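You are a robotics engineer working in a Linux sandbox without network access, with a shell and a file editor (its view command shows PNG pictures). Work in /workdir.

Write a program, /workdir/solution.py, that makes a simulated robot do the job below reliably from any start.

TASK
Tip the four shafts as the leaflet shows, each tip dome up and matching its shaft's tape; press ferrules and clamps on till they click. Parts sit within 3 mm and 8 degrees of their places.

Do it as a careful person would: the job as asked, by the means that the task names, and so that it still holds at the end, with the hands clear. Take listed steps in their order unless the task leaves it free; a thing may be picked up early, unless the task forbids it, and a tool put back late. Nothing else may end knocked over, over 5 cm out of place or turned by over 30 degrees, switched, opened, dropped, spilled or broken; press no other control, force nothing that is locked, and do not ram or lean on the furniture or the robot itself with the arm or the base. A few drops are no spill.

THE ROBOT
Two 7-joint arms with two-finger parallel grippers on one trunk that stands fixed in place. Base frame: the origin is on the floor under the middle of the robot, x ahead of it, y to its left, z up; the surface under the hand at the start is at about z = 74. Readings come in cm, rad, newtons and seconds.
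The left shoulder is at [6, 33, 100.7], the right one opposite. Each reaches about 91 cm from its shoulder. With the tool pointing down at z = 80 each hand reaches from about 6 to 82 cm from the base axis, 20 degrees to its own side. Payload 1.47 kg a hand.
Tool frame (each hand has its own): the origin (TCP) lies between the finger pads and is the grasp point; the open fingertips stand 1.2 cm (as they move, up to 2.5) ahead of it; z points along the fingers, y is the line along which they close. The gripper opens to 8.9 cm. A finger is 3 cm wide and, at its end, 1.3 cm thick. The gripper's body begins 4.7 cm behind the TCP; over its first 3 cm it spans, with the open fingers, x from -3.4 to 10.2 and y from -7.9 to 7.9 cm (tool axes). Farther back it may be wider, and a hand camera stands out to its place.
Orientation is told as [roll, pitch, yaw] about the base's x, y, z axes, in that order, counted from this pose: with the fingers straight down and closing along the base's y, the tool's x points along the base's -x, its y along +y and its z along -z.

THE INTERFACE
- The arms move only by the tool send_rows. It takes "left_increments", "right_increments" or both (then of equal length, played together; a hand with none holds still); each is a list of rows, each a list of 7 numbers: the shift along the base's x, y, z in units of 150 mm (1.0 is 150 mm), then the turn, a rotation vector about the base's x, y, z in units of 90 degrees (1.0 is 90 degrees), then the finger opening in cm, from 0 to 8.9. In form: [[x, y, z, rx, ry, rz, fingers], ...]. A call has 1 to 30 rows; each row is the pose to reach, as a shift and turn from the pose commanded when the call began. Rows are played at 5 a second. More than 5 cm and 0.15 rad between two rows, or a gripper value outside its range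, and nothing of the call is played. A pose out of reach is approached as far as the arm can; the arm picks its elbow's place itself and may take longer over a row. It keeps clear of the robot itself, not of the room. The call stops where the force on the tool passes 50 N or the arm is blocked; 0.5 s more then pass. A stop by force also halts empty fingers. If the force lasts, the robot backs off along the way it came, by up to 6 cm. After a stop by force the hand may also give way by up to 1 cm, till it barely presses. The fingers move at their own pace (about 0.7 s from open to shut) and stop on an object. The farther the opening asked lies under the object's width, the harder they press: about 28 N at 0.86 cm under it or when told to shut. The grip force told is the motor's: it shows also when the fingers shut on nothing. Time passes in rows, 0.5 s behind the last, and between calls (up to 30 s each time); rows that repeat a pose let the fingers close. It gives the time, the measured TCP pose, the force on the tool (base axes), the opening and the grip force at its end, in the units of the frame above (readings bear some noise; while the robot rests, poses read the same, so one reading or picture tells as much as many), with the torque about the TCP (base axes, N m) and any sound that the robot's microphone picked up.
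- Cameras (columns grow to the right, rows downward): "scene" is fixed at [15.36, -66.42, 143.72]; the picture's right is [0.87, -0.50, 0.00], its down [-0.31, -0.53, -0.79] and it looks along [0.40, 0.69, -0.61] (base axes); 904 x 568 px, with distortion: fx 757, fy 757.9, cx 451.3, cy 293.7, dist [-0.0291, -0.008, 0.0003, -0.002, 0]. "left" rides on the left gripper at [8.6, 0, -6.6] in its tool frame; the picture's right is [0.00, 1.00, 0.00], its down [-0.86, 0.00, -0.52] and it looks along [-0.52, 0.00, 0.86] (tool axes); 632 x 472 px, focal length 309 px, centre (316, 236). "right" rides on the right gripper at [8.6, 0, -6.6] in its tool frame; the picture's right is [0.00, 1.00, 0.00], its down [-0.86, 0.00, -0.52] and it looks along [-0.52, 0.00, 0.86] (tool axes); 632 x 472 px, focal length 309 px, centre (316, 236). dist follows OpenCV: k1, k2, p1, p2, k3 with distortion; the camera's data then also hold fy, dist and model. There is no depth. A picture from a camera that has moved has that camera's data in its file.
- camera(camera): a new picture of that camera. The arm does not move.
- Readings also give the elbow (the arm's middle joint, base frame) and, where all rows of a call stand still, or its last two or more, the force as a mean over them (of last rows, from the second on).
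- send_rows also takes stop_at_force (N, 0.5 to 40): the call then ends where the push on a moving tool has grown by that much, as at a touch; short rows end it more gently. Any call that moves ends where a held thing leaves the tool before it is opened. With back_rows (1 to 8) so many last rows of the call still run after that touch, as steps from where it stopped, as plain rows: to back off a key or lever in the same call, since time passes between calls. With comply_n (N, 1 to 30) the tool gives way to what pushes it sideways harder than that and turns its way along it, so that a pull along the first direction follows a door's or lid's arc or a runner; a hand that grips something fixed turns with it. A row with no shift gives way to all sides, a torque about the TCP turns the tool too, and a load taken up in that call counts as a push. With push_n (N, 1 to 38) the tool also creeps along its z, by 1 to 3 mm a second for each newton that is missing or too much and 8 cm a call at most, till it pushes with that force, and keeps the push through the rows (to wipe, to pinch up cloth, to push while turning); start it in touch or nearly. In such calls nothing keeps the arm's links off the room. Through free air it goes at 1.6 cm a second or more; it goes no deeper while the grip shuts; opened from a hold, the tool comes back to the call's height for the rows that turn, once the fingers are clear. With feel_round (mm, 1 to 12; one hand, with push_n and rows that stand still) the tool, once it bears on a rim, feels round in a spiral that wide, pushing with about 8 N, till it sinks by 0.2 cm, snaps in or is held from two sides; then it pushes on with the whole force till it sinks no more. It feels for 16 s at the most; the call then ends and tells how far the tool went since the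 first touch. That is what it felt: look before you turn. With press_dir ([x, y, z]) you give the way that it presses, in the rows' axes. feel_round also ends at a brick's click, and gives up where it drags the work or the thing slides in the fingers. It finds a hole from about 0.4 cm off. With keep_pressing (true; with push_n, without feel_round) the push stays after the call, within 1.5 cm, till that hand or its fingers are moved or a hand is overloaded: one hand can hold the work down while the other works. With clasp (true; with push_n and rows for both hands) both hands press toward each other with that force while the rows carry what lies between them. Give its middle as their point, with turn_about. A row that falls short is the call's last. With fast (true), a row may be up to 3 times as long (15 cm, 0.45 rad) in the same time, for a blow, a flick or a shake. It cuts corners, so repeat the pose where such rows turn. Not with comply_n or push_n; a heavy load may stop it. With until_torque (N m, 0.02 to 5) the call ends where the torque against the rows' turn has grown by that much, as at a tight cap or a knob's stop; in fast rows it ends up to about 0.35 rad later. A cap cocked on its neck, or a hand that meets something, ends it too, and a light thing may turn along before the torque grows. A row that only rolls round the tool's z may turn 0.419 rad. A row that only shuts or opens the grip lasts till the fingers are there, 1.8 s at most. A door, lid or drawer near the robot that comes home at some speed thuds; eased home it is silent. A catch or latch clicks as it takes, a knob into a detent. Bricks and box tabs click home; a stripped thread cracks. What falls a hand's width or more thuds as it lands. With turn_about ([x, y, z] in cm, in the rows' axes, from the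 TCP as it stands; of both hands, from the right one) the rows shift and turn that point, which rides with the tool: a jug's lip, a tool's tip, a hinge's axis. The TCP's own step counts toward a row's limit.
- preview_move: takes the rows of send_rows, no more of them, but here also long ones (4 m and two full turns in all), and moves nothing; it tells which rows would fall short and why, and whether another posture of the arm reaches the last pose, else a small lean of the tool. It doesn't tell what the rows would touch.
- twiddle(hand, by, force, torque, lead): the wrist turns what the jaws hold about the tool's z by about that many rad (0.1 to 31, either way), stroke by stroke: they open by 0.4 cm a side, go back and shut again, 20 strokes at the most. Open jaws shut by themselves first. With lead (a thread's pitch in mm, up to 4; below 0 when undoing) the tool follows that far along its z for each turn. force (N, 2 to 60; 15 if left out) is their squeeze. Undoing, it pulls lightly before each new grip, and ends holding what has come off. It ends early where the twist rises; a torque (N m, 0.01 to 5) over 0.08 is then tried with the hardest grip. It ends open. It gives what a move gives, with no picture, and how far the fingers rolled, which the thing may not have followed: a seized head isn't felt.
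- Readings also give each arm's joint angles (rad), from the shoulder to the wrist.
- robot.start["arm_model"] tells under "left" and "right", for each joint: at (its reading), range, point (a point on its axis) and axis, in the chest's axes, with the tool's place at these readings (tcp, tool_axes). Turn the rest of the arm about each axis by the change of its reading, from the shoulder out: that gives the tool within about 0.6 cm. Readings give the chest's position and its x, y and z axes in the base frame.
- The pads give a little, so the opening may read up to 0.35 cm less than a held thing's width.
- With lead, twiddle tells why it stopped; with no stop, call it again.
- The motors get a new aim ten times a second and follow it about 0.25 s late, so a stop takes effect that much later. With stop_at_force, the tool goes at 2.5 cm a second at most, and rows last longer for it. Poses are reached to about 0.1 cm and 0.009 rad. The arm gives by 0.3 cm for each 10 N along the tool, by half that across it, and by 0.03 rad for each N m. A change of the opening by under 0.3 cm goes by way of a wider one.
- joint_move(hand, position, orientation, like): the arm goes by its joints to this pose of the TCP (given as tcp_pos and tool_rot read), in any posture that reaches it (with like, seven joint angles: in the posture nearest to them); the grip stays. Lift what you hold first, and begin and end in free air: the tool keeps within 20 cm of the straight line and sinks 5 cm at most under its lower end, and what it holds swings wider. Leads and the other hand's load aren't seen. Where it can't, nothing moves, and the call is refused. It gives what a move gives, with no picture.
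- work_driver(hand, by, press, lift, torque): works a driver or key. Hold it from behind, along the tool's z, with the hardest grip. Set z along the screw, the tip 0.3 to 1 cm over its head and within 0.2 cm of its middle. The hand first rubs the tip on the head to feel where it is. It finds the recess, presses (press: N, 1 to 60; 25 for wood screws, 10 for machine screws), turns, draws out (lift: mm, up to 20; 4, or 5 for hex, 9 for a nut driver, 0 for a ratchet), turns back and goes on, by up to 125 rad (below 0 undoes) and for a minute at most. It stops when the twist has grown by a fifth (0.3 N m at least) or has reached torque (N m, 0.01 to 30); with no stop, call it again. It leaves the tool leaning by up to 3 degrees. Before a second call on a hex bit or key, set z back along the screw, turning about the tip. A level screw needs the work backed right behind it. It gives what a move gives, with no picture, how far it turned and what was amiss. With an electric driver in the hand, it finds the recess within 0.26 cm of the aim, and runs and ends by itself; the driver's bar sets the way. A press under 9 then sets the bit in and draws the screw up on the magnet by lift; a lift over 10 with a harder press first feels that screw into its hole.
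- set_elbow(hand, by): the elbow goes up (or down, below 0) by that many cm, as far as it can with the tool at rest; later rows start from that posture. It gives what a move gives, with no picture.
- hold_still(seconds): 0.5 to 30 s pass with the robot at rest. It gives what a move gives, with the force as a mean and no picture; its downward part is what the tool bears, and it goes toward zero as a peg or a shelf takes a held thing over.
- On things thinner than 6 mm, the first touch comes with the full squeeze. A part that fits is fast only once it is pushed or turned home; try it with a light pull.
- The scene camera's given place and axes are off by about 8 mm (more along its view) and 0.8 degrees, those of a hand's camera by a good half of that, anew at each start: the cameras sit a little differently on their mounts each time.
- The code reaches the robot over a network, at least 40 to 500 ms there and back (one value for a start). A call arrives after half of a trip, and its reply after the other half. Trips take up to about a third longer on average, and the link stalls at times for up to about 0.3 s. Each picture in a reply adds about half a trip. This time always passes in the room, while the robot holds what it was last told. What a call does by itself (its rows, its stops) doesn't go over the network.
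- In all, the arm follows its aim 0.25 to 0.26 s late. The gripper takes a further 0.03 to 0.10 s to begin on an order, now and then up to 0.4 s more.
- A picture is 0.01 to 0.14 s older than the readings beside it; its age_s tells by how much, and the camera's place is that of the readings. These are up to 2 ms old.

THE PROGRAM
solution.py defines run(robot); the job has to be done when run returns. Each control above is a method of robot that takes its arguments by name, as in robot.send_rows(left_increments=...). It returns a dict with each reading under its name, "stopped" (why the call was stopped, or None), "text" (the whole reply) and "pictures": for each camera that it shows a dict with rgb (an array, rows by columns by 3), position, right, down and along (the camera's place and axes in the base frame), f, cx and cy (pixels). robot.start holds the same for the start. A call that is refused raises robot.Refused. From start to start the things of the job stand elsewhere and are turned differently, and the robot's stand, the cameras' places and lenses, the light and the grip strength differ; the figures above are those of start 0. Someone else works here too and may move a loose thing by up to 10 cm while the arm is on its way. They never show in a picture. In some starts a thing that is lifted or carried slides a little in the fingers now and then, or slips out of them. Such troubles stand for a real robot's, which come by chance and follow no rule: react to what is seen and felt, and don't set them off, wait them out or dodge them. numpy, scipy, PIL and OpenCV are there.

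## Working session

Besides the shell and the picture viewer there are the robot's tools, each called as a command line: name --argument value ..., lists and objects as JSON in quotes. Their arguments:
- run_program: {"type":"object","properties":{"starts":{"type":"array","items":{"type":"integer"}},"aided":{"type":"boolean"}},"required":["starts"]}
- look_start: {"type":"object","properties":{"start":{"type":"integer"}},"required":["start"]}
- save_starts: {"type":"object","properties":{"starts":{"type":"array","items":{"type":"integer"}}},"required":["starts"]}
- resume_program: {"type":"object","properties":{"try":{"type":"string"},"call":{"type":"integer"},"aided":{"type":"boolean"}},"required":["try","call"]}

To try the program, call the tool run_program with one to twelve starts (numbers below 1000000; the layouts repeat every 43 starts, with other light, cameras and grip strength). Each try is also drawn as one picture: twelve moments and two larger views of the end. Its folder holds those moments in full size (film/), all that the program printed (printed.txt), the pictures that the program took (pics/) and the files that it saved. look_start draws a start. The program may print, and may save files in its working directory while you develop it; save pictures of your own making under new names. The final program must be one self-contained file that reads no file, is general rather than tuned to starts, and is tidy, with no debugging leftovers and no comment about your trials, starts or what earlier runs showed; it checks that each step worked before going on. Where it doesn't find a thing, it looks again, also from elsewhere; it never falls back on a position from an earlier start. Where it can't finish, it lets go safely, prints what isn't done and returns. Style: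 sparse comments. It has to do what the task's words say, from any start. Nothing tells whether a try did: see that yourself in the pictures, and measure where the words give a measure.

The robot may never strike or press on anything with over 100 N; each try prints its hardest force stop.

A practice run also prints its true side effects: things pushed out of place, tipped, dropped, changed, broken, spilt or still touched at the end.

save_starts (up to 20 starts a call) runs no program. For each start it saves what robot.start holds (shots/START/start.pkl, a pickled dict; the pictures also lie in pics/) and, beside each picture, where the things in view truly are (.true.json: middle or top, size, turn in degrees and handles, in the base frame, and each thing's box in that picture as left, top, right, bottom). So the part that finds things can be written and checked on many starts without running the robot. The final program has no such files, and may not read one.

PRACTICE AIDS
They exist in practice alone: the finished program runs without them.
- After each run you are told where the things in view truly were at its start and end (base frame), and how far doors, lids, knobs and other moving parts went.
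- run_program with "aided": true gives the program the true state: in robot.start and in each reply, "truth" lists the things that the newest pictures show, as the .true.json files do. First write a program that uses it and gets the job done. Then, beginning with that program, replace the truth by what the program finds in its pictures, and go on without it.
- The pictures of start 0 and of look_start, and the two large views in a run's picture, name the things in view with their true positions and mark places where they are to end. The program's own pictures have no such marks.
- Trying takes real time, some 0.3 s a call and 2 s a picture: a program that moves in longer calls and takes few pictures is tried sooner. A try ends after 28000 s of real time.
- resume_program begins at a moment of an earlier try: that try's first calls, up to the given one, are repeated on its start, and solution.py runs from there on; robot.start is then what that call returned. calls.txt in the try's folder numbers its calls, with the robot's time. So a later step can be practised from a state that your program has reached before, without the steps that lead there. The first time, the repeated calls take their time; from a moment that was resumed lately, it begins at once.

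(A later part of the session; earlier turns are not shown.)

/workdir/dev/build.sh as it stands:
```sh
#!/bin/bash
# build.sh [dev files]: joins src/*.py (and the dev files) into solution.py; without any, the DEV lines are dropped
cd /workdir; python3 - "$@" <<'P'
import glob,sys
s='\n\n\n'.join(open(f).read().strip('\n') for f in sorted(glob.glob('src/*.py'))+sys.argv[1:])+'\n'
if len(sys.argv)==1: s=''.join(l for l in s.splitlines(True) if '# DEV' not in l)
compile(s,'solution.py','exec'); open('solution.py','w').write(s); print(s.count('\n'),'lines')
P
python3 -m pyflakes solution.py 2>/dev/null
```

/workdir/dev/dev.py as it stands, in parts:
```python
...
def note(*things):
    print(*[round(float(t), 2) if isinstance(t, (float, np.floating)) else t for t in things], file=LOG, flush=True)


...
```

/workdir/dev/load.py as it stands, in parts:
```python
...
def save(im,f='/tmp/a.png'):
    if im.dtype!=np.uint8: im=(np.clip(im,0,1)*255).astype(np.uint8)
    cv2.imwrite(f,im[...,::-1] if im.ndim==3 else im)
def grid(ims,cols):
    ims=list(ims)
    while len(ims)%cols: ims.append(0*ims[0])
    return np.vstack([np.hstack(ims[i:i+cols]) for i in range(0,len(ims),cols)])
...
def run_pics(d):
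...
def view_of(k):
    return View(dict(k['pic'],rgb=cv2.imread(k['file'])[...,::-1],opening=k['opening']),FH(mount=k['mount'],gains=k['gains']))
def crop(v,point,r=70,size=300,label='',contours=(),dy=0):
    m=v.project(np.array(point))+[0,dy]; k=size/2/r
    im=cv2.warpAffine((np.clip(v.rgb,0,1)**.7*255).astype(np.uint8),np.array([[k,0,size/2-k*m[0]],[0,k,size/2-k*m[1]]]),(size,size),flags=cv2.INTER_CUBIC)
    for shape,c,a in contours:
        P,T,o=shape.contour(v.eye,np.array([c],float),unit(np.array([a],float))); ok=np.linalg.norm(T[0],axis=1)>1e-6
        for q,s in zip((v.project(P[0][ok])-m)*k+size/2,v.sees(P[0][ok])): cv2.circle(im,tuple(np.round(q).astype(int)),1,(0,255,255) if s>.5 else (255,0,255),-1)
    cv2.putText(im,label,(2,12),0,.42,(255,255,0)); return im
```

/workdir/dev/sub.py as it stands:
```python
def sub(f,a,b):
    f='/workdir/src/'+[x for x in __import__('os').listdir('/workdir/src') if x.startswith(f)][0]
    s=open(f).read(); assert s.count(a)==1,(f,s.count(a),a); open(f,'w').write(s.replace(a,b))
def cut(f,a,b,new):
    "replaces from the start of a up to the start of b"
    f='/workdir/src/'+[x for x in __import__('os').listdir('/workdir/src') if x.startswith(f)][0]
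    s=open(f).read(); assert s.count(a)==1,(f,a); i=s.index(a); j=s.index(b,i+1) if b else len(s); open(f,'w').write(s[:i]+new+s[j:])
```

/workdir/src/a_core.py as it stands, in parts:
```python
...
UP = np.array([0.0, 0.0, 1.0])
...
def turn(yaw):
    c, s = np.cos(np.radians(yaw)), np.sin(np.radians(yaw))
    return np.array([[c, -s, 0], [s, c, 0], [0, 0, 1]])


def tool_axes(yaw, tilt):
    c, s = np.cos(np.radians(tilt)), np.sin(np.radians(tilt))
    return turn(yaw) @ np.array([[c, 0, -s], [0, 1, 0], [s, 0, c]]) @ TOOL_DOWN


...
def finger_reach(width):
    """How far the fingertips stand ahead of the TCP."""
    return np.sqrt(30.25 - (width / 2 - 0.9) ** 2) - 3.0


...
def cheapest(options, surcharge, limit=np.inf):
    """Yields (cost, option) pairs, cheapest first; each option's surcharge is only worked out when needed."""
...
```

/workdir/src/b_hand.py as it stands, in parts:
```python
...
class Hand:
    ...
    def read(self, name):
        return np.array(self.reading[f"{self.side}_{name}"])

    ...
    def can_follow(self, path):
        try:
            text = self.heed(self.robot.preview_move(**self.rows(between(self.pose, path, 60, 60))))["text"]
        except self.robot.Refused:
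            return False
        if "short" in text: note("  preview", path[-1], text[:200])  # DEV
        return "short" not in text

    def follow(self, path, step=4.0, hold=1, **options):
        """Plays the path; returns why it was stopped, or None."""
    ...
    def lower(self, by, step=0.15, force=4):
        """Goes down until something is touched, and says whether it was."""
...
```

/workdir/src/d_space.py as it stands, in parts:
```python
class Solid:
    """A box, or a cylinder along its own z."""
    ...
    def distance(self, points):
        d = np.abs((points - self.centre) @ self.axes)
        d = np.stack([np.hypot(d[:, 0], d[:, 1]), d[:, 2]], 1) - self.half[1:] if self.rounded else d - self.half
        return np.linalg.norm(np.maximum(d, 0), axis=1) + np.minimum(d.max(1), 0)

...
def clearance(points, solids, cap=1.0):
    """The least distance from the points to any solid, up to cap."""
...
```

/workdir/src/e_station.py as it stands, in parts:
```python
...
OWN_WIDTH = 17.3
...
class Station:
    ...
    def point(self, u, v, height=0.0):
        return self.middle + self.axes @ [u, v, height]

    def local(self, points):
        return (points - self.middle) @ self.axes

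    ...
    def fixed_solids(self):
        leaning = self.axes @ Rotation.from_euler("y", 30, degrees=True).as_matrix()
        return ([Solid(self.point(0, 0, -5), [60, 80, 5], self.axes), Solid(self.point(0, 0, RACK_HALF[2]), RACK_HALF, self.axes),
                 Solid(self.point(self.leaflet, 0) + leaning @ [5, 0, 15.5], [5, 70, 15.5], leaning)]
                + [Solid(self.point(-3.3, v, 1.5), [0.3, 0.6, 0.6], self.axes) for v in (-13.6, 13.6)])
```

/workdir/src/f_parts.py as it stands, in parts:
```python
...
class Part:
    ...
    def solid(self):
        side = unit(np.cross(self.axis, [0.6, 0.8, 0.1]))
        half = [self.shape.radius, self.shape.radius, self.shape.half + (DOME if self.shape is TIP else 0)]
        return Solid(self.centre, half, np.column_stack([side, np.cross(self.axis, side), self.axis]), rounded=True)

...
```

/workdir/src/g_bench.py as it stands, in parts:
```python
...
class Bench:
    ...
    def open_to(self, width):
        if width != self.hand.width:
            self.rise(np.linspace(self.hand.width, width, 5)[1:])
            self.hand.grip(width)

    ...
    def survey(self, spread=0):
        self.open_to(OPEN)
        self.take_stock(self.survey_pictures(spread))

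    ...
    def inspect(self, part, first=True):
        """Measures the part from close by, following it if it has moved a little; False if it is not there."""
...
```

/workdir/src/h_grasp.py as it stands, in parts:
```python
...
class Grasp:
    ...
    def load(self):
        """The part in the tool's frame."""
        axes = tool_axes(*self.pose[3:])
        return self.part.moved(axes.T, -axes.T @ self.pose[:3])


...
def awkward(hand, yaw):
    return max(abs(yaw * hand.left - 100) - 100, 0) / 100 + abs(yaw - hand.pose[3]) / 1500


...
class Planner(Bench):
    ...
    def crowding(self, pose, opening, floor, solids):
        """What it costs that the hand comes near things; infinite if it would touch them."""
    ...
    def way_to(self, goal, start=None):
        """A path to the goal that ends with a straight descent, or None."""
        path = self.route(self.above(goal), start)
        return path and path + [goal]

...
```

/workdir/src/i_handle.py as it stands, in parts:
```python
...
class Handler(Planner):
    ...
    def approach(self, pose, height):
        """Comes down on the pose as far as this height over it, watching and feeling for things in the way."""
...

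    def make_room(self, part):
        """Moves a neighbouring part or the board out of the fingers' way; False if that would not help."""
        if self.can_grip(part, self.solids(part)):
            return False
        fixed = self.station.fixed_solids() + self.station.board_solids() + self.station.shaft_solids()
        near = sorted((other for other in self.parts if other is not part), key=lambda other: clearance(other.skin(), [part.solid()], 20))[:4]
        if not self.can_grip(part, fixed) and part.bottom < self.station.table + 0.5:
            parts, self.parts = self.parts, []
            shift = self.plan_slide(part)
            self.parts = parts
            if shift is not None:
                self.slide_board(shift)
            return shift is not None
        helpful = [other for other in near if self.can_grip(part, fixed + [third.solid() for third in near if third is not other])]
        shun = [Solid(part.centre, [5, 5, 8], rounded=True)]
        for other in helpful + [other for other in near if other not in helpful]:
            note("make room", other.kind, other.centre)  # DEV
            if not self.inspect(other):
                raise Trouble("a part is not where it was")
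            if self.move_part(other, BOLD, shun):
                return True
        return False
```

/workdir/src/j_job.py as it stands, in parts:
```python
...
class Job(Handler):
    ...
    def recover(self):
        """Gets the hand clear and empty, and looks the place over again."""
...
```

```bash
cd /workdir; ls runs/025_start0; awk '/TROUBLE a move was/{f=1} f' runs/025_start0/log.txt | grep -v "^   [a-z]\|  shafts\|  intruder\|  colour\|top votes\|^aim\|  load" | sed 's/^ *\(\[pic [0-9]*\] \[[^]]*\]\).*/\1/' | head -90 | cut -c1-190; tail -5 runs/025_start0/log.txt | cut -c1-200; tail -3 runs/025_start0/calls.txt
```

```text
kept.pkl
log.txt
pics
printed.txt
solution.py
TROUBLE a move was stopped: stopped in row 18 (right hand): the held thing left the tool; the commanded pose is now the measured one
===== 0 3 524.2
[pic 61] [ 36.26 -17.23  88.4  -90.   -40.47]
[pic 62] [ 52.26 -17.29  88.39 -90.   -40.53]
[pic 63] [ 52.3   -8.92  88.88 -90.   -31.53]
[pic 64] [ 36.3   -8.86  88.88 -90.   -31.47]
[pic 65] [ 36.35  -0.39  89.61 -90.   -22.47]
[pic 66] [ 52.35  -0.45  89.61 -90.   -22.53]
[pic 67] [ 52.4    8.14  90.57 -90.   -13.53]
[pic 68] [ 36.4    8.21  90.58 -90.   -13.47]
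stock ['black', 'green', 'brown', 'blue'] 11.4 [41.27 -0.09 74.   -0.11] 0 missing [] 
[pic 69] [ 54.88   9.59  89.87 -60.    20.  ]
  preview [  53.32   10.73   91.16 -195.     10.  ] right hand would fall short: row 2, 3 (row 2: the arm is stretched; short by 0.2 cm and 0.07 rad; another posture of the arm reaches the l
  preview [  53.51   10.95   89.87 -210.     20.  ] right hand would fall short: row 2, 3, 4, 5 (row 2: the arm is stretched; short by 0.3 cm and 0.314 rad; another posture of the arm reache
[pic 70] [55.24 10.95 89.87 30.   20.  ]
[pic 71] [  53.32   10.73   91.16 -195.     10.  ]
inspect 3 ferrule [54.14  7.52 82.59] [-0.03  1.    0.06] 86 0.32 True <white [54.3, 3.5, 80.8] 0>
===== 0 3 600.3
[pic 72] [ 36.26 -17.23  88.4  -90.   -40.47]
[pic 73] [ 52.26 -17.29  88.39 -90.   -40.53]
[pic 74] [ 52.3   -8.92  88.88 -90.   -31.53]
[pic 75] [ 36.3   -8.86  88.88 -90.   -31.47]
[pic 76] [ 36.35  -0.39  89.61 -90.   -22.47]
[pic 77] [ 52.35  -0.45  89.61 -90.   -22.53]
[pic 78] [ 52.4    8.14  90.57 -90.   -13.53]
[pic 79] [ 36.4    8.21  90.58 -90.   -13.47]
stock ['black', 'green', 'brown', 'blue'] 11.4 [41.29 -0.04 74.   -0.17] 0 missing [] 
===== 0 3 629.4
[pic 80] [ 51.03   7.66  82.53 -15.    20.  ]
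[pic 81] [  49.52    6.97   83.82 -120.     10.  ]
[pic 82] [  49.78    8.97   83.82 -255.     10.  ]
inspect 3 ferrule [49.98  8.03 74.67] [-0.83  0.55  0.04] 88 0.62 True <white [50.0, 8.0, 74.7] 90>
REACH no way to grip the ferrule
===== 0 3 675.7
[pic 83] [ 37.99  12.   106.68   0.    -5.  ]
[pic 84] [ 40.6   0.  103.4   0.    0. ]
[pic 85] [ 40.64  -6.91 106.01  25.   -10.  ]
[pic 86] [ 36.4   17.28  88.39  90.   -40.53]
[pic 87] [ 52.4   17.22  88.4   90.   -40.47]
[pic 88] [ 52.35   8.85  88.88  90.   -31.47]
[pic 89] [ 36.35   8.91  88.88  90.   -31.53]
[pic 90] [ 36.3    0.45  89.61  90.   -22.53]
[pic 91] [ 52.3    0.38  89.61  90.   -22.47]
[pic 92] [ 52.26  -8.21  90.58  90.   -13.47]
[pic 93] [ 36.26  -8.15  90.57  90.   -13.53]
ready left [-0.1  -0.61  0.64 -0.35  0.55  0.03] [0.98 0.98 0.99] 8 [54.33 -0.05 74.  ] 0.5 [41.12  0.1  74.   -0.01]
stock ['black', 'green', 'brown', 'blue'] 11.4 [41.11  0.1  74.    0.02] 7 missing [] 
===== 0 3 728.7
[pic 94] [50.87  8.07 82.47  0.   20.  ]
[pic 95] [50.37  8.94 82.47 60.   20.  ]
[pic 96] [ 49.87   7.07  82.47 270.    20.  ]
inspect 3 ferrule [49.91  8.11 74.75] [-0.84  0.55 -0.04] 92 0.69 False <white [50.0, 8.0, 74.7] 90>
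[pic 97] [ 48.24   6.44  87.74 225.   -15.  ]
inspect 4 ferrule [49.92  8.04 74.76] [-0.84  0.55 -0.04] 92 0.72 False <white [50.0, 8.0, 74.7] 90>
untwist 10 [ 1.65  0.35 -1.05  2.11  0.06  0.81  1.38]
[pic 98] [ 49.64   9.09  83.88 105.    10.  ]
inspect 5 ferrule [49.95  8.05 74.74] [-0.84  0.54 -0.05] 93 0.73 False <white [50.0, 8.0, 74.7] 90>
REACH no way to grip the ferrule
===== 0 3 800.5
[pic 99] [ 49.67   9.1   83.86 105.    10.  ]
[pic 100] [ 49.4    7.1   83.86 240.    10.  ]
[pic 101] [50.95  8.05 82.57  0.   20.  ]
inspect 3 ferrule [49.87  8.05 74.79] [-0.84  0.54  0.02] 89 0.74 True <white [50.0, 8.0, 74.7] 90>
REACH no way to grip the ferrule
===== 0 3 830.0
[pic 102] [ 50.73   7.55  82.62 -30.    20.  ]
[pic 103] [  49.32    7.1    83.91 -120.     10.  ]
[pic 104] [  49.58    9.11   83.91 -255.     10.  ]
inspect 3 ferrule [49.98  7.95 74.62] [-0.83  0.55  0.03] 88 0.68 True <white [50.0, 8.0, 74.7] 90>
REACH no way to grip the ferrule
===== 0 3 865.1
[pic 105] [ 50.94   7.7   82.45 -15.    20.  ]
[pic 106] [  49.43    7.01   83.74 -120.     10.  ]
[pic 107] [  49.69    9.01   83.74 -255.     10.  ]
inspect 3 ferrule [50.    7.93 74.7 ] [-0.83  0.56  0.04] 88 0.66 True <white [50.0, 8.0, 74.7] 90>
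REACH no way to grip the ferrule
===== 0 3 895.6
[pic 108] [51.    7.93 82.53  0.   20.  ]
[pic 109] [50.5   8.8  82.53 60.   20.  ]
[pic 110] [ 50.     6.94  82.53 270.    20.  ]
inspect 3 ferrule [49.93  8.1  74.68] [-0.84  0.55 -0.03] 92 0.71 True <white [50.0, 8.0, 74.7] 90>
REACH no way to grip the ferrule
===== 0 3 932.8
[pic 111] [50.93  8.1  82.51  0.   20.  ]
[pic 112] [50.43  8.96 82.51 60.   20.  ]
[pic 113] [ 49.93   7.1   82.51 270.    20.  ]
inspect 3 ferrule [49.96  8.13 74.6 ] [-0.83  0.55 -0.04] 92 0.69 True <white [50.0, 8.0, 74.7] 90>
REACH no way to grip the ferrule
===== 0 3 962.3
untwist 10 [ 1.55 -1.51 -0.51  1.99 -0.85  2.45 -1.29]
    [pic 279] [ 40.49   5.38  82.72 180.     0.  ] [-0.325, 0.237, 1.002, 2.327, -0.305, 0.705, 0.895]
hover [ 0.03 -0.05  0.  ] 0.46 [-0.16  0.05 -0.01] <orange [40.6, 5.3, 77.3] 0>
  grip 2.09 16.7 [-0.5 -0.3  0.1] -0.05
  rows {'stop_at_force': 4} 2628.7 [40.73  5.52 80.97] [0.2 0.2 1.2] [' row 9 : asked']
  set down True [-0.   -0.02 -0.03  0.    0.  ]tail: cannot open 'runs/025_start0/calls.txt' for reading: No such file or directory
```

```bash
cd /workdir; grep -v "\[pic\|^   [a-z]\|  shafts\|  intruder\|  colour\|top votes\|^aim\|  load\|^hover\|  grip\|set down\|rows" runs/025_start0/log.txt | awk '/===== 0 2/{f=1} /TROUBLE a move/{f=0} f' | cut -c1-200; echo ......; grep -v "\[pic\|^   [a-z]\|  shafts\|  intruder\|  colour\|top votes\|^aim\|  load\|^hover\|  grip\|set down\|rows" runs/025_start0/log.txt | awk '/===== 1 0/{f=1} f' | cut -c1-170 | head -70; grep -A13 "^stock" runs/025_start0/log.txt | tail -14 | cut -c1-100; cat > /tmp/t.py <<'E'
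exec(open('/workdir/dev/load.py').read())
K=run_pics('/workdir/runs/025_start0')
c=[50,8,74.7]
save(grid([crop(view_of(K[i]),c,170,500,str(i)) for i in (78,80,81,82)],2))
E
OMP_NUM_THREADS=1 python3 /tmp/t.py
```

```text
===== 0 2 343.8
inspect 3 ferrule [31.02  6.85 74.93] [-0.42  0.76  0.49] 60 0.2 True <orange [32.8, 14.7, 76.3] 0>
stock ['black', 'green', 'brown', 'blue'] 11.4 [41.3  -0.06 74.   -0.11] 0 missing [] 
===== 0 2 386.6
inspect 3 ferrule [32.1  -2.39 74.9 ] [-0. -0.  1.] 0 0.64 True <white [32.0, -2.3, 74.9] 0>
plan 1.25 [ 32.1   -2.39  77.69 -70.     0.  ] [0.   0.   2.76] 2.78
===== 0 3 477.6
inspect 3 ferrule [ 33.36 -16.29  74.86] [0.   0.01 1.  ] 1 0.62 True <white [33.3, -16.2, 74.9] 0>
plan 0.82 [ 33.36 -15.44  77.34 -90.     0.  ] [-0.85  0.    2.41] 2.78
......
===== 1 0 1566.3
inspect 3 black [42.36  3.89 75.4 ] [0.   0.02 1.  ] 1 0.74 True <black [42.4, 3.8, 75.4] 0>
plan 0.11 [42.36  3.89 77.75 20.    0.  ] [0.   0.   2.41] 2.85
  tip on shaft [ 0.06 -0.03  0.  ] 0.62 <black [54.3, -10.6, 82.1] 0>
DOME 179 black 1.03 <black [54.3, -10.6, 82.1] 0>
===== 1 1 1662.0
inspect 3 green [50.19 10.06 74.31] [-0.05  0.02  1.  ] 3 0.64 True <green [50.3, 9.9, 74.4] 0>
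plan 0.11 [36.11  0.1  77.74 90.02  0.  ] [0.   0.   2.39] 2.7
slide [-1.8   0.01  0.  ] 1.06 [ 0.7  0.2 -0.5]
stock ['black', 'green', 'brown', 'blue'] 11.4 [39.08  0.34 74.    0.05] 4 missing [] 
===== 1 1 1745.0
inspect 3 green [50.23  9.97 74.46] [-0.05 -0.03  1.  ] 3 0.65 True <green [50.3, 9.9, 74.4] 0>
make room ferrule [49.89  8.05 74.69]
inspect 3 ferrule [49.86  8.04 74.67] [-0.84  0.55 -0.04] 92 0.72 True <white [50.0, 8.0, 74.7] 90>
make room clamp [43.77 14.35 76.23]
inspect 3 clamp [43.87 14.36 76.24] [ 0.01 -0.    1.  ] 0 0.5 True <orange [43.9, 14.3, 76.3] 0>
plan move False 0.01 [43.87 14.36 79.94  0.    0.  ] [0.  0.  3.7] gap 3.51 0 [40.73  0.01 81.01  0.    0.  ] [40.73  0.01 77.3 ] [0. 0. 1.]
===== 1 1 1898.2
inspect 3 green [50.22 10.05 74.4 ] [0.   0.03 1.  ] 2 0.64 True <green [50.3, 9.9, 74.4] 0>
make room ferrule [49.86  8.04 74.67]
inspect 3 ferrule [49.91  8.09 74.75] [-0.84  0.54  0.02] 89 0.75 True <white [50.0, 8.0, 74.7] 90>
make room clamp [41.34 14.04 75.02]
inspect 3 clamp [41.35 14.03 74.99] [0.01 1.   0.01] 90 0.56 True <orange [41.4, 14.0, 75.1] 90>
plan move True 1.02 [ 41.36  15.77  77.21 269.68  30.  ] [-0.4  0.   2.8] gap 0.36 -89.52 [ 38.62   4.84  79.06 195.   -59.52] [40.75  5.41 77.3 ] [0. 0. 1.]
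===== 1 1 2032.3
inspect 3 green [50.25  9.94 74.39] [-0.02  0.03  1.  ] 2 0.64 True <green [50.3, 9.9, 74.4] 0>
make room ferrule [49.91  8.09 74.75]
inspect 3 ferrule [49.91  8.1  74.67] [-0.83  0.55 -0.04] 92 0.72 True <white [50.0, 8.0, 74.7] 90>
make room clamp [40.75  5.41 77.3 ]
inspect 3 clamp [40.55  5.46 77.21] [ 0. -0.  1.] 0 0.57 True <orange [40.6, 5.4, 77.3] 0>
plan move False 0.01 [40.55  5.46 80.91 15.    0.  ] [ 0.  -0.   3.7] gap 3.51 0 [40.75  5.41 81.   15.    0.  ] [40.75  5.41 77.3 ] [0. 0. 1.]
===== 1 1 2133.8
inspect 3 green [50.17 10.   74.39] [-0.04  0.01  1.  ] 2 0.64 True <green [50.3, 9.9, 74.4] 0>
make room ferrule [49.91  8.1  74.67]
inspect 3 ferrule [49.91  8.12 74.73] [-0.84  0.54  0.02] 89 0.75 True <white [50.0, 8.0, 74.7] 90>
make room clamp [40.75  5.41 77.3 ]
inspect 3 clamp [40.62  5.57 77.21] [ 0.   -0.01  1.  ] 1 0.56 True <orange [40.6, 5.5, 77.3] 0>
plan move False 0.01 [ 40.62   5.57  80.91 180.     0.  ] [0.  0.  3.7] gap 3.51 0 [ 40.75   5.41  81.01 180.     0.  ] [40.75  5.41 77.3 ] [0. 0. 1.]
===== 1 1 2236.7
inspect 3 green [50.24  9.96 74.31] [-0.01 -0.02  1.  ] 1 0.64 True <green [50.3, 9.9, 74.4] 0>
make room ferrule [49.91  8.12 74.73]
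inspect 3 ferrule [49.96  8.15 74.75] [-0.83  0.56 -0.04] 92 0.73 True <white [50.0, 8.0, 74.7] 90>
make room clamp [40.75  5.41 77.3 ]
inspect 3 clamp [40.84  5.64 77.23] [-0.   -0.01  1.  ] 0 0.58 True <orange [40.9, 5.6, 77.3] 0>
plan move False 0.01 [40.84  5.64 80.93 15.    0.  ] [ 0.  -0.   3.7] gap 3.51 0 [40.75  5.41 81.01 15.    0.  ] [40.75  5.41 77.3 ] [0. 0. 1.]
===== 1 1 2334.9
inspect 3 green [50.2  10.06 74.47] [0.   0.03 1.  ] 2 0.65 True <green [50.3, 9.9, 74.4] 0>
make room ferrule [49.96  8.15 74.75]
inspect 3 ferrule [49.91  8.12 74.69] [-0.83  0.55  0.03] 88 0.73 True <white [50.0, 8.0, 74.7] 90>
make room clamp [40.75  5.41 77.3 ]
inspect 3 clamp [40.42  5.45 77.37] [-0.   -0.01  1.  ] 0 0.57 True <orange [40.5, 5.4, 77.3] 0>
plan move False 0.01 [ 40.42   5.45  81.07 180.     0.  ] [0.  0.  3.7] gap 3.51 0 [ 40.75   5.41  81.01 180.     0.  ] [40.75  5.41 77.3 ] [0. 0. 1.]
===== 1 1 2436.1
inspect 3 green [50.21 10.   74.4 ] [-0.06 -0.01  1.  ] 3 0.65 True <green [50.3, 9.9, 74.4] 0>
make room ferrule [49.91  8.12 74.69]
inspect 3 ferrule [49.9   8.1  74.69] [-0.83  0.55 -0.04] 92 0.72 True <white [50.0, 8.0, 74.7] 90>
make room clamp [40.75  5.41 77.3 ]
inspect 3 clamp [40.59  5.66 77.21] [ 0.   -0.01  1.  ] 0 0.57 True <orange [40.7, 5.5, 77.3] 0>
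plan move False 0.01 [40.59  5.66 80.91 15.    0.  ] [ 0.  -0.   3.7] gap 3.51 0 [40.75  5.41 81.01 15.    0.  ] [40.75  5.41 77.3 ] [0. 0. 1.]
===== 1 1 2531.3
inspect 3 green [50.27  9.97 74.41] [-0.02  0.    1.  ] 1 0.64 True <green [50.3, 9.9, 74.4] 0>
make room ferrule [49.9   8.1  74.69]
inspect 3 ferrule [49.9   8.08 74.74] [-0.84  0.54  0.03] 88 0.74 True <white [50.0, 8.0, 74.7] 90>
make room clamp [40.75  5.41 77.3 ]
inspect 3 clamp [40.49  5.38 77.32] [ 0. -0.  1.] 0 0.56 True <orange [40.6, 5.3, 77.3] 0>
plan move False 0.01 [ 40.49   5.38  81.02 180.     0.  ] [0.  0.  3.7] gap 3.5 0 [ 40.75   5.41  81.   180.     0.  ] [40.75  5.41 77.3 ] [0. 0. 1.]
stock ['black', 'green', 'brown', 'blue'] 11.4 [39.08  0.34 74.    0.05] 4 missing [] 
   ferrule [49.89  8.05 74.69] 90 0.80 
   blue [36.6  16.3  74.29] 177 0.69 
   green [50.19  9.95 74.37] 179 0.69 
   clamp [41.34 14.04 75.02] 90 0.62 
   clamp [31.01 -5.57 76.25] 1 0.60 
   clamp [32.66 14.82 76.22] 0 0.56 
   clamp [43.77 14.35 76.23] 0 0.55 
   brown [49.19 -1.82 74.31] 3 0.61 
   clamp [41.34 14.04 75.02] 90 0.60? 
   clamp [41.34 14.04 75.03] 90 0.62? 
   clamp [32.68 14.79 76.13] 180 0.55? 
   green [50.19  9.95 74.38] 179 0.69? 
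   green [50.16  9.96 74.48] 162 0.64? 
```

View /tmp/a.png

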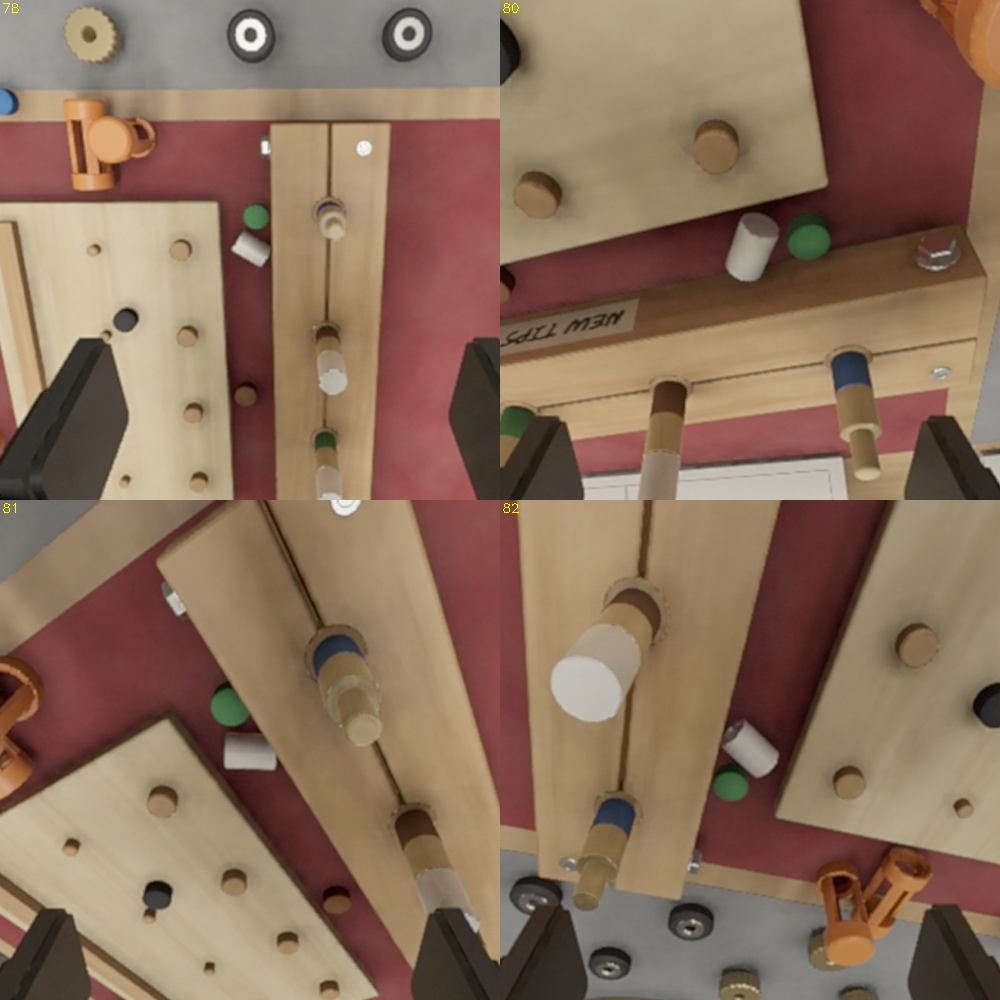

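```bash
cd /workdir; cp -r src /tmp/src_v5; cat > /tmp/e.py <<'E'
exec(open('/workdir/dev/sub.py').read())
s=open('/workdir/src/h_grasp.py').read().rstrip('\n')+'''

    def drags(self, part, solids):
        """The shifts that take a part, past everything else, to where it has more room; best first."""
        station, skin = self.station, part.skin()
        walls = [solid for solid in solids if solid.centre[2] + solid.span[2] > part.bottom + 0.3]
        walls += [Solid(point, [0.3, 0.3, 1]) for point in self.clutter if 0.8 < part.solid().distance(point[None])[0] < 9]
        here, options = clearance(skin, walls, 3), []
        for angle in range(0, 360, 15):
            for length in np.arange(0.5, 6.1, 0.5):
                shift = length * turn(station.yaw + angle)[:, 0]
                room, (u, v, _) = clearance(skin + shift, walls, 3), station.local(part.centre + shift)
                if room < min(here, 0.3) - 0.1:
                    break
                if length > 1 and u > -21 and abs(v) < max(OWN_WIDTH, abs(station.local(part.centre)[1])):
                    apart = clearance(skin + shift, [other.solid() for other in self.parts if other is not part], 3)
                    options.append((0.08 * length - room - 0.3 * apart, shift))
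        return [shift for _, shift in sorted(options, key=lambda option: option[0])]

    def plan_drag(self, part):
        """A pose with the shut fingers on top of the part and a shift that draws it into the open; or None."""
        hand, solids, skin = self.hand, self.solids(part), part.skin()
        top = skin[skin[:, 2] > skin[:, 2].max() - 0.15].mean(0)
        poses = [(awkward(hand, yaw) + 0.5 * (x ** 2 + y ** 2), np.array([*(top - tool_axes(yaw, 0) @ [x, y, finger_reach(0)]), yaw, 0]))
                 for yaw, x, y in itertools.product(self.station.yaw + hand.left * np.arange(-30, 300, 15), (0, -0.6, 0.6, -1.1, 1.1), (0, -0.5, 0.5, -0.9, 0.9))]
        poses = list(itertools.islice(cheapest(poses, lambda pose: self.crowding(pose, 0, top - 0.5 * UP, solids)), 60))
        for shift in self.drags(part, solids)[:40:2]:
            def hindrance(pose):
                return max(self.crowding(pose + [*(share * shift), 0, 0], 0, top - 0.5 * UP, solids) for share in (0.33, 0.67, 1))

            for _, pose in itertools.islice(cheapest(poses, hindrance), 0, 15, 5):
                path = self.way_to(pose)
                if path and hand.can_follow(path + [pose + [*shift, 0, 0]]):
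                    note("plan drag", part.kind, part.centre, part.axis, pose, shift)  # DEV
                    return pose, shift
        return None
'''
open('/workdir/src/h_grasp.py','w').write(s)
sub('i_','''    def make_room(''','''    def drag(self, part):
        """Draws a part out of a tight place, pressing lightly on its top; False if no way was found."""
        hand, plan = self.hand, self.plan_drag(part)
        if plan:
            pose, shift = plan
            self.open_to(0)
            self.approach(pose, 0.7)
            if hand.lower(1.2, step=0.12, force=3):
                hand.follow([hand.pose + [*shift, 0, 0]], step=0.25, push_n=4)
            hand.shift(2 * UP, step=1.0)
            self.survey()
        return bool(plan)

    def make_room(''')
E
python3 /tmp/e.py; cat > dev/dragtest.py <<'E'
def work(self):
    st = self.station
    def gap(p): return clearance(p.skin(), st.fixed_solids()[1:2], 9)
    todo = sorted(self.parts, key=lambda p: gap(p) - 20 * (45 < p.lean < 135))
    todo = [p for p in todo if p.kind != "clamp" or p.lean > 45 and p.lean < 135][:4]
    for old in todo:
        part = min((p for p in self.parts if p.kind == old.kind), key=lambda p: np.linalg.norm(p.centre - old.centre))
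        try:
            if self.inspect(part):
                before, t = part.centre.copy(), time.process_time()
                note("DRAG", self.drag(part), round(time.process_time() - t))
                part = min((p for p in self.parts if p.kind == old.kind), key=lambda p: np.linalg.norm(p.centre - before))
                note("DRAG moved", part.centre - before, part.axis)
        except Trouble as trouble:
            note("TROUBLE", trouble)
            self.recover()


Job.work = work
E
dev/build.sh dev/dev.py dev/dragtest.py
```

```text
2013 lines
```

run_program --starts '[0,10]' --aided true

```text
start 0: the program ran to its end; ended at 417 s after 202 calls; force stops 0; side effects: none; picture: runs/026_start0/film.png
truly, at the start (base frame, cm): blue cue tip middle [36.7, 16.2, 74.4], turned -145.0 degrees; brown cue tip middle [49.3, -1.9, 74.4], turned 165.0 degrees; green cue tip middle [50.3, 9.9, 74.4], turned 29.0 degrees; black cue tip middle [42.4, 3.8, 75.4], turned -177.0 degrees; white ferrule middle [49.4, -13.7, 74.9], turned 42.0 degrees; orange tip clamp middle [43.9, 14.3, 76.3], turned 125.0 degrees; white ferrule middle [33.3, -16.2, 74.9], turned -29.0 degrees; orange tip clamp middle [32.8, 14.7, 76.3], turned -79.0 degrees; white ferrule middle [31.2, 6.2, 74.9], turned -58.0 degrees; orange tip clamp middle [31.4, -5.7, 76.3], turned 61.0 degrees; white ferrule middle [46.0, -14.5, 74.9], turned -37.0 degrees; orange tip clamp middle [41.4, 14.0, 75.1], turned -1.0 degrees; brass thumb nut middle [42.3, 19.3, 74.7], turned -90.0 degrees; brass thumb nut middle [38.3, 24.5, 74.7], turned -90.0 degrees; brass thumb nut middle [46.3, 24.5, 74.7], turned -90.0 degrees; black rubber wheel middle [50.3, 19.3, 74.5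], turned -90.0 degrees
truly, at the end (base frame, cm): blue cue tip middle [36.7, 16.2, 74.4], turned -145.0 degrees; brown cue tip middle [49.3, -1.9, 74.4], turned 165.0 degrees; green cue tip middle [50.3, 9.9, 74.4], turned 30.0 degrees; black cue tip middle [42.4, 3.8, 75.4], turned -177.0 degrees; white ferrule middle [48.4, -16.8, 74.7], turned -20.0 degrees; orange tip clamp middle [42.1, 16.9, 75.1], turned -110.0 degrees; white ferrule middle [33.3, -16.2, 74.9], turned -29.0 degrees; orange tip clamp middle [32.8, 14.7, 76.3], turned -79.0 degrees; white ferrule middle [31.2, 6.2, 74.9], turned -58.0 degrees; orange tip clamp middle [31.4, -5.7, 76.3], turned 61.0 degrees; white ferrule middle [46.0, -14.5, 74.9], turned -37.0 degrees; orange tip clamp middle [40.9, 13.9, 75.0], turned 1.0 degrees; purple diamond inlay middle [37.8, -46.9, 75.3], turned 100.0 degrees; black bar inlay middle [37.8, -52.1, 75.3], turned -1.0 degrees; black dot inlay middle [37.8, -41.7, 75.3], turned 87.0 degrees; slotted wheel arm middle [37.9, 53.2, 75.4], turned -95.0 degrees
Not done: the shaft with the black tape lacks its ferrule, tip, clamp; the shaft with the green tape lacks its ferrule, tip, clamp; the shaft with the brown tape lacks its ferrule, tip, clamp; the shaft with the blue tape lacks its ferrule, tip, clamp

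start 10: the program ran to its end; ended at 563 s after 245 calls; force stops 0; side effects: none; picture: runs/026_start10/film.png
truly, at the start (base frame, cm): blue cue tip middle [41.7, -15.4, 74.4], turned -79.0 degrees; brown cue tip middle [34.0, 0.0, 75.4], turned -169.0 degrees; green cue tip middle [31.5, -14.2, 74.4], turned 45.0 degrees; black cue tip middle [26.2, 0.8, 74.4], turned 102.0 degrees; white ferrule middle [37.1, -5.1, 75.9], turned 47.0 degrees; orange tip clamp middle [36.8, -14.3, 76.3], turned -12.0 degrees; white ferrule middle [26.5, 8.5, 74.9], turned -39.0 degrees; orange tip clamp middle [45.2, 4.9, 76.3], turned -147.0 degrees; white ferrule middle [42.8, -2.2, 75.9], turned -132.0 degrees; orange tip clamp middle [34.3, 14.4, 76.3], turned 170.0 degrees; white ferrule middle [44.6, -6.2, 74.6], turned 90.0 degrees; orange tip clamp middle [28.4, 14.1, 76.3], turned 115.0 degrees; red arrow inlay middle [37.3, -23.5, 75.3], turned -86.0 degrees; brass thumb nut middle [41.3, 24.5, 74.7], turned -90.0 degrees; black rubber wheel middle [49.3, 24.5, 74.5], turned -90.0 degrees; black rubber wheel middle [45.3, 19.3, 74.5], turned -90.0 degrees
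truly, at the end (base frame, cm): blue cue tip middle [41.6, -15.5, 74.4], turned -79.0 degrees; brown cue tip middle [34.0, 0.0, 75.4], turned -169.0 degrees; green cue tip middle [31.5, -14.2, 74.4], turned 45.0 degrees; black cue tip middle [26.2, 0.8, 74.4], turned 102.0 degrees; white ferrule middle [39.9, -0.7, 75.9], turned 44.0 degrees; orange tip clamp middle [36.8, -14.3, 76.3], turned -12.0 degrees; white ferrule middle [26.5, 8.5, 74.9], turned -39.0 degrees; orange tip clamp middle [45.2, 4.9, 76.3], turned -147.0 degrees; white ferrule middle [44.4, -0.2, 74.7], turned -90.0 degrees; orange tip clamp middle [34.3, 14.4, 76.3], turned 170.0 degrees; white ferrule middle [44.6, -7.0, 74.6], turned 90.0 degrees; orange tip clamp middle [28.4, 14.1, 76.3], turned 115.0 degrees; purple diamond inlay middle [32.8, -46.9, 75.3], turned 100.0 degrees; black bar inlay middle [32.8, -52.1, 75.3], turned -1.0 degrees; black dot inlay middle [32.8, -41.7, 75.3], turned 87.0 degrees; red dot inlay middle [37.3, -49.5, 75.3], turned 82.0 degrees
Not done: the shaft with the black tape lacks its ferrule, tip, clamp; the shaft with the green tape lacks its ferrule, tip, clamp; the shaft with the brown tape lacks its ferrule, tip, clamp; the shaft with the blue tape lacks its ferrule, tip, clamp
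```

```bash
cd /workdir; grep -h "DRAG\|plan drag\|TROUBLE\|push_n\|stop_at" runs/026_*/log.txt | cut -c1-200
```

```text
plan drag clamp [41.47 13.95 74.97] [0.02 1.   0.01] [ 41.08  13.94  78.39 -90.12   0.  ] [-1.41  1.42  0.  ]
  rows {'stop_at_force': 3} 129.3 [41.11 13.88 78.58] [0.4 0.4 1.4] [' row 8 : asked']
  rows {'push_n': 4} 131.8 [39.67 15.28 78.39] [0.  0.7 0.9] []
DRAG True 54
DRAG moved [-0.4   0.17  0.05] [ 0.01  1.   -0.  ]
plan drag green [50.29  9.9  74.4 ] [-0.08  0.04  1.  ] [ 49.77  11.01  77.17 -90.12   0.  ] [-2.49  4.34  0.  ]
  rows {'stop_at_force': 3} 219.4 [49.72 11.15 77.21] [-0.1  0.1  1. ] [' row 8 : asked']
  rows {'push_n': 4} 224.2 [47.32 15.34 76.47] [ 0.8 -2.9  4.6] []
DRAG True 64
DRAG moved [ 0.07 -0.1  -0.09] [ 0.04 -0.03  1.  ]
plan drag ferrule [ 49.45 -13.79  74.91] [-0.  0.  1.] [ 48.95 -13.78  78.27 -90.12   0.  ] [-0.91 -3.38  0.  ]
  rows {'stop_at_force': 3} 318.8 [ 49.03 -13.8   78.35] [-0.3 -0.1  0.6] [' row 8 : asked']
  rows {'push_n': 4} 322.5 [ 48.29 -16.71  78.69] [1.5 5.9 2.5] []
DRAG True 63
DRAG moved [-1.06 -3.15 -0.42] [-0.36 -0.93  0.02]
DRAG False 1
DRAG moved [0. 0. 0.] [-0.01  0.    1.  ]
plan drag ferrule [44.63 -6.11 74.61] [1.   0.02 0.05] [ 44.01  -6.1   77.65 -89.93   0.  ] [ 0.  -1.5  0. ]
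  rows {'stop_at_force': 3} 163.2 [44.02 -5.99 77.64] [0.7 1.5 0.1] [' row 9 : asked']
  rows {'push_n': 4} 165.7 [44.15 -7.45 77.8 ] [-0.5  0.5  4.5] []
DRAG True 60
DRAG moved [-0.01 -0.89  0.05] [-1.   -0.01  0.01]
plan drag ferrule [42.9  -2.17 75.88] [-0.  0.  1.] [  42.9    -2.17   79.24 -179.93    0.  ] [0.52 1.93 0.  ]
  rows {'stop_at_force': 3} 263.6 [42.99 -2.09 79.31] [-0.1  0.7  0.6] [' row 9 : asked']
  rows {'push_n': 4} 266.3 [43.41 -0.25 79.41] [-0.2 -1.3  4.2] []
DRAG True 60
DRAG moved [ 1.59  1.95 -1.24] [ 1.   -0.02 -0.01]
plan drag blue [ 41.73 -15.36  74.31] [-0.01  0.01  1.  ] [ 42.22 -14.26  77.08 -89.93   0.  ] [-0.75 -1.3   0.  ]
  rows {'stop_at_force': 3} 373.2 [ 42.09 -14.18  77.29] [ 0.6 -0.3  0.2] [' row 7 : asked']
  rows {'push_n': 4} 375.7 [ 41.51 -15.51  77.26] [2.3 0.8 3.4] []
DRAG True 63
DRAG moved [-0.08 -0.09 -0.01] [-0.01  0.07  1.  ]
plan drag ferrule [37.14 -5.07 75.87] [-0.01 -0.01  1.  ] [  37.13   -5.07   79.23 -134.93    0.  ] [ 1.45 -0.39  0.  ]
DRAG True 57
DRAG moved [ 2.82  4.33 -0.02] [ 0.01  0.   -1.  ]
```

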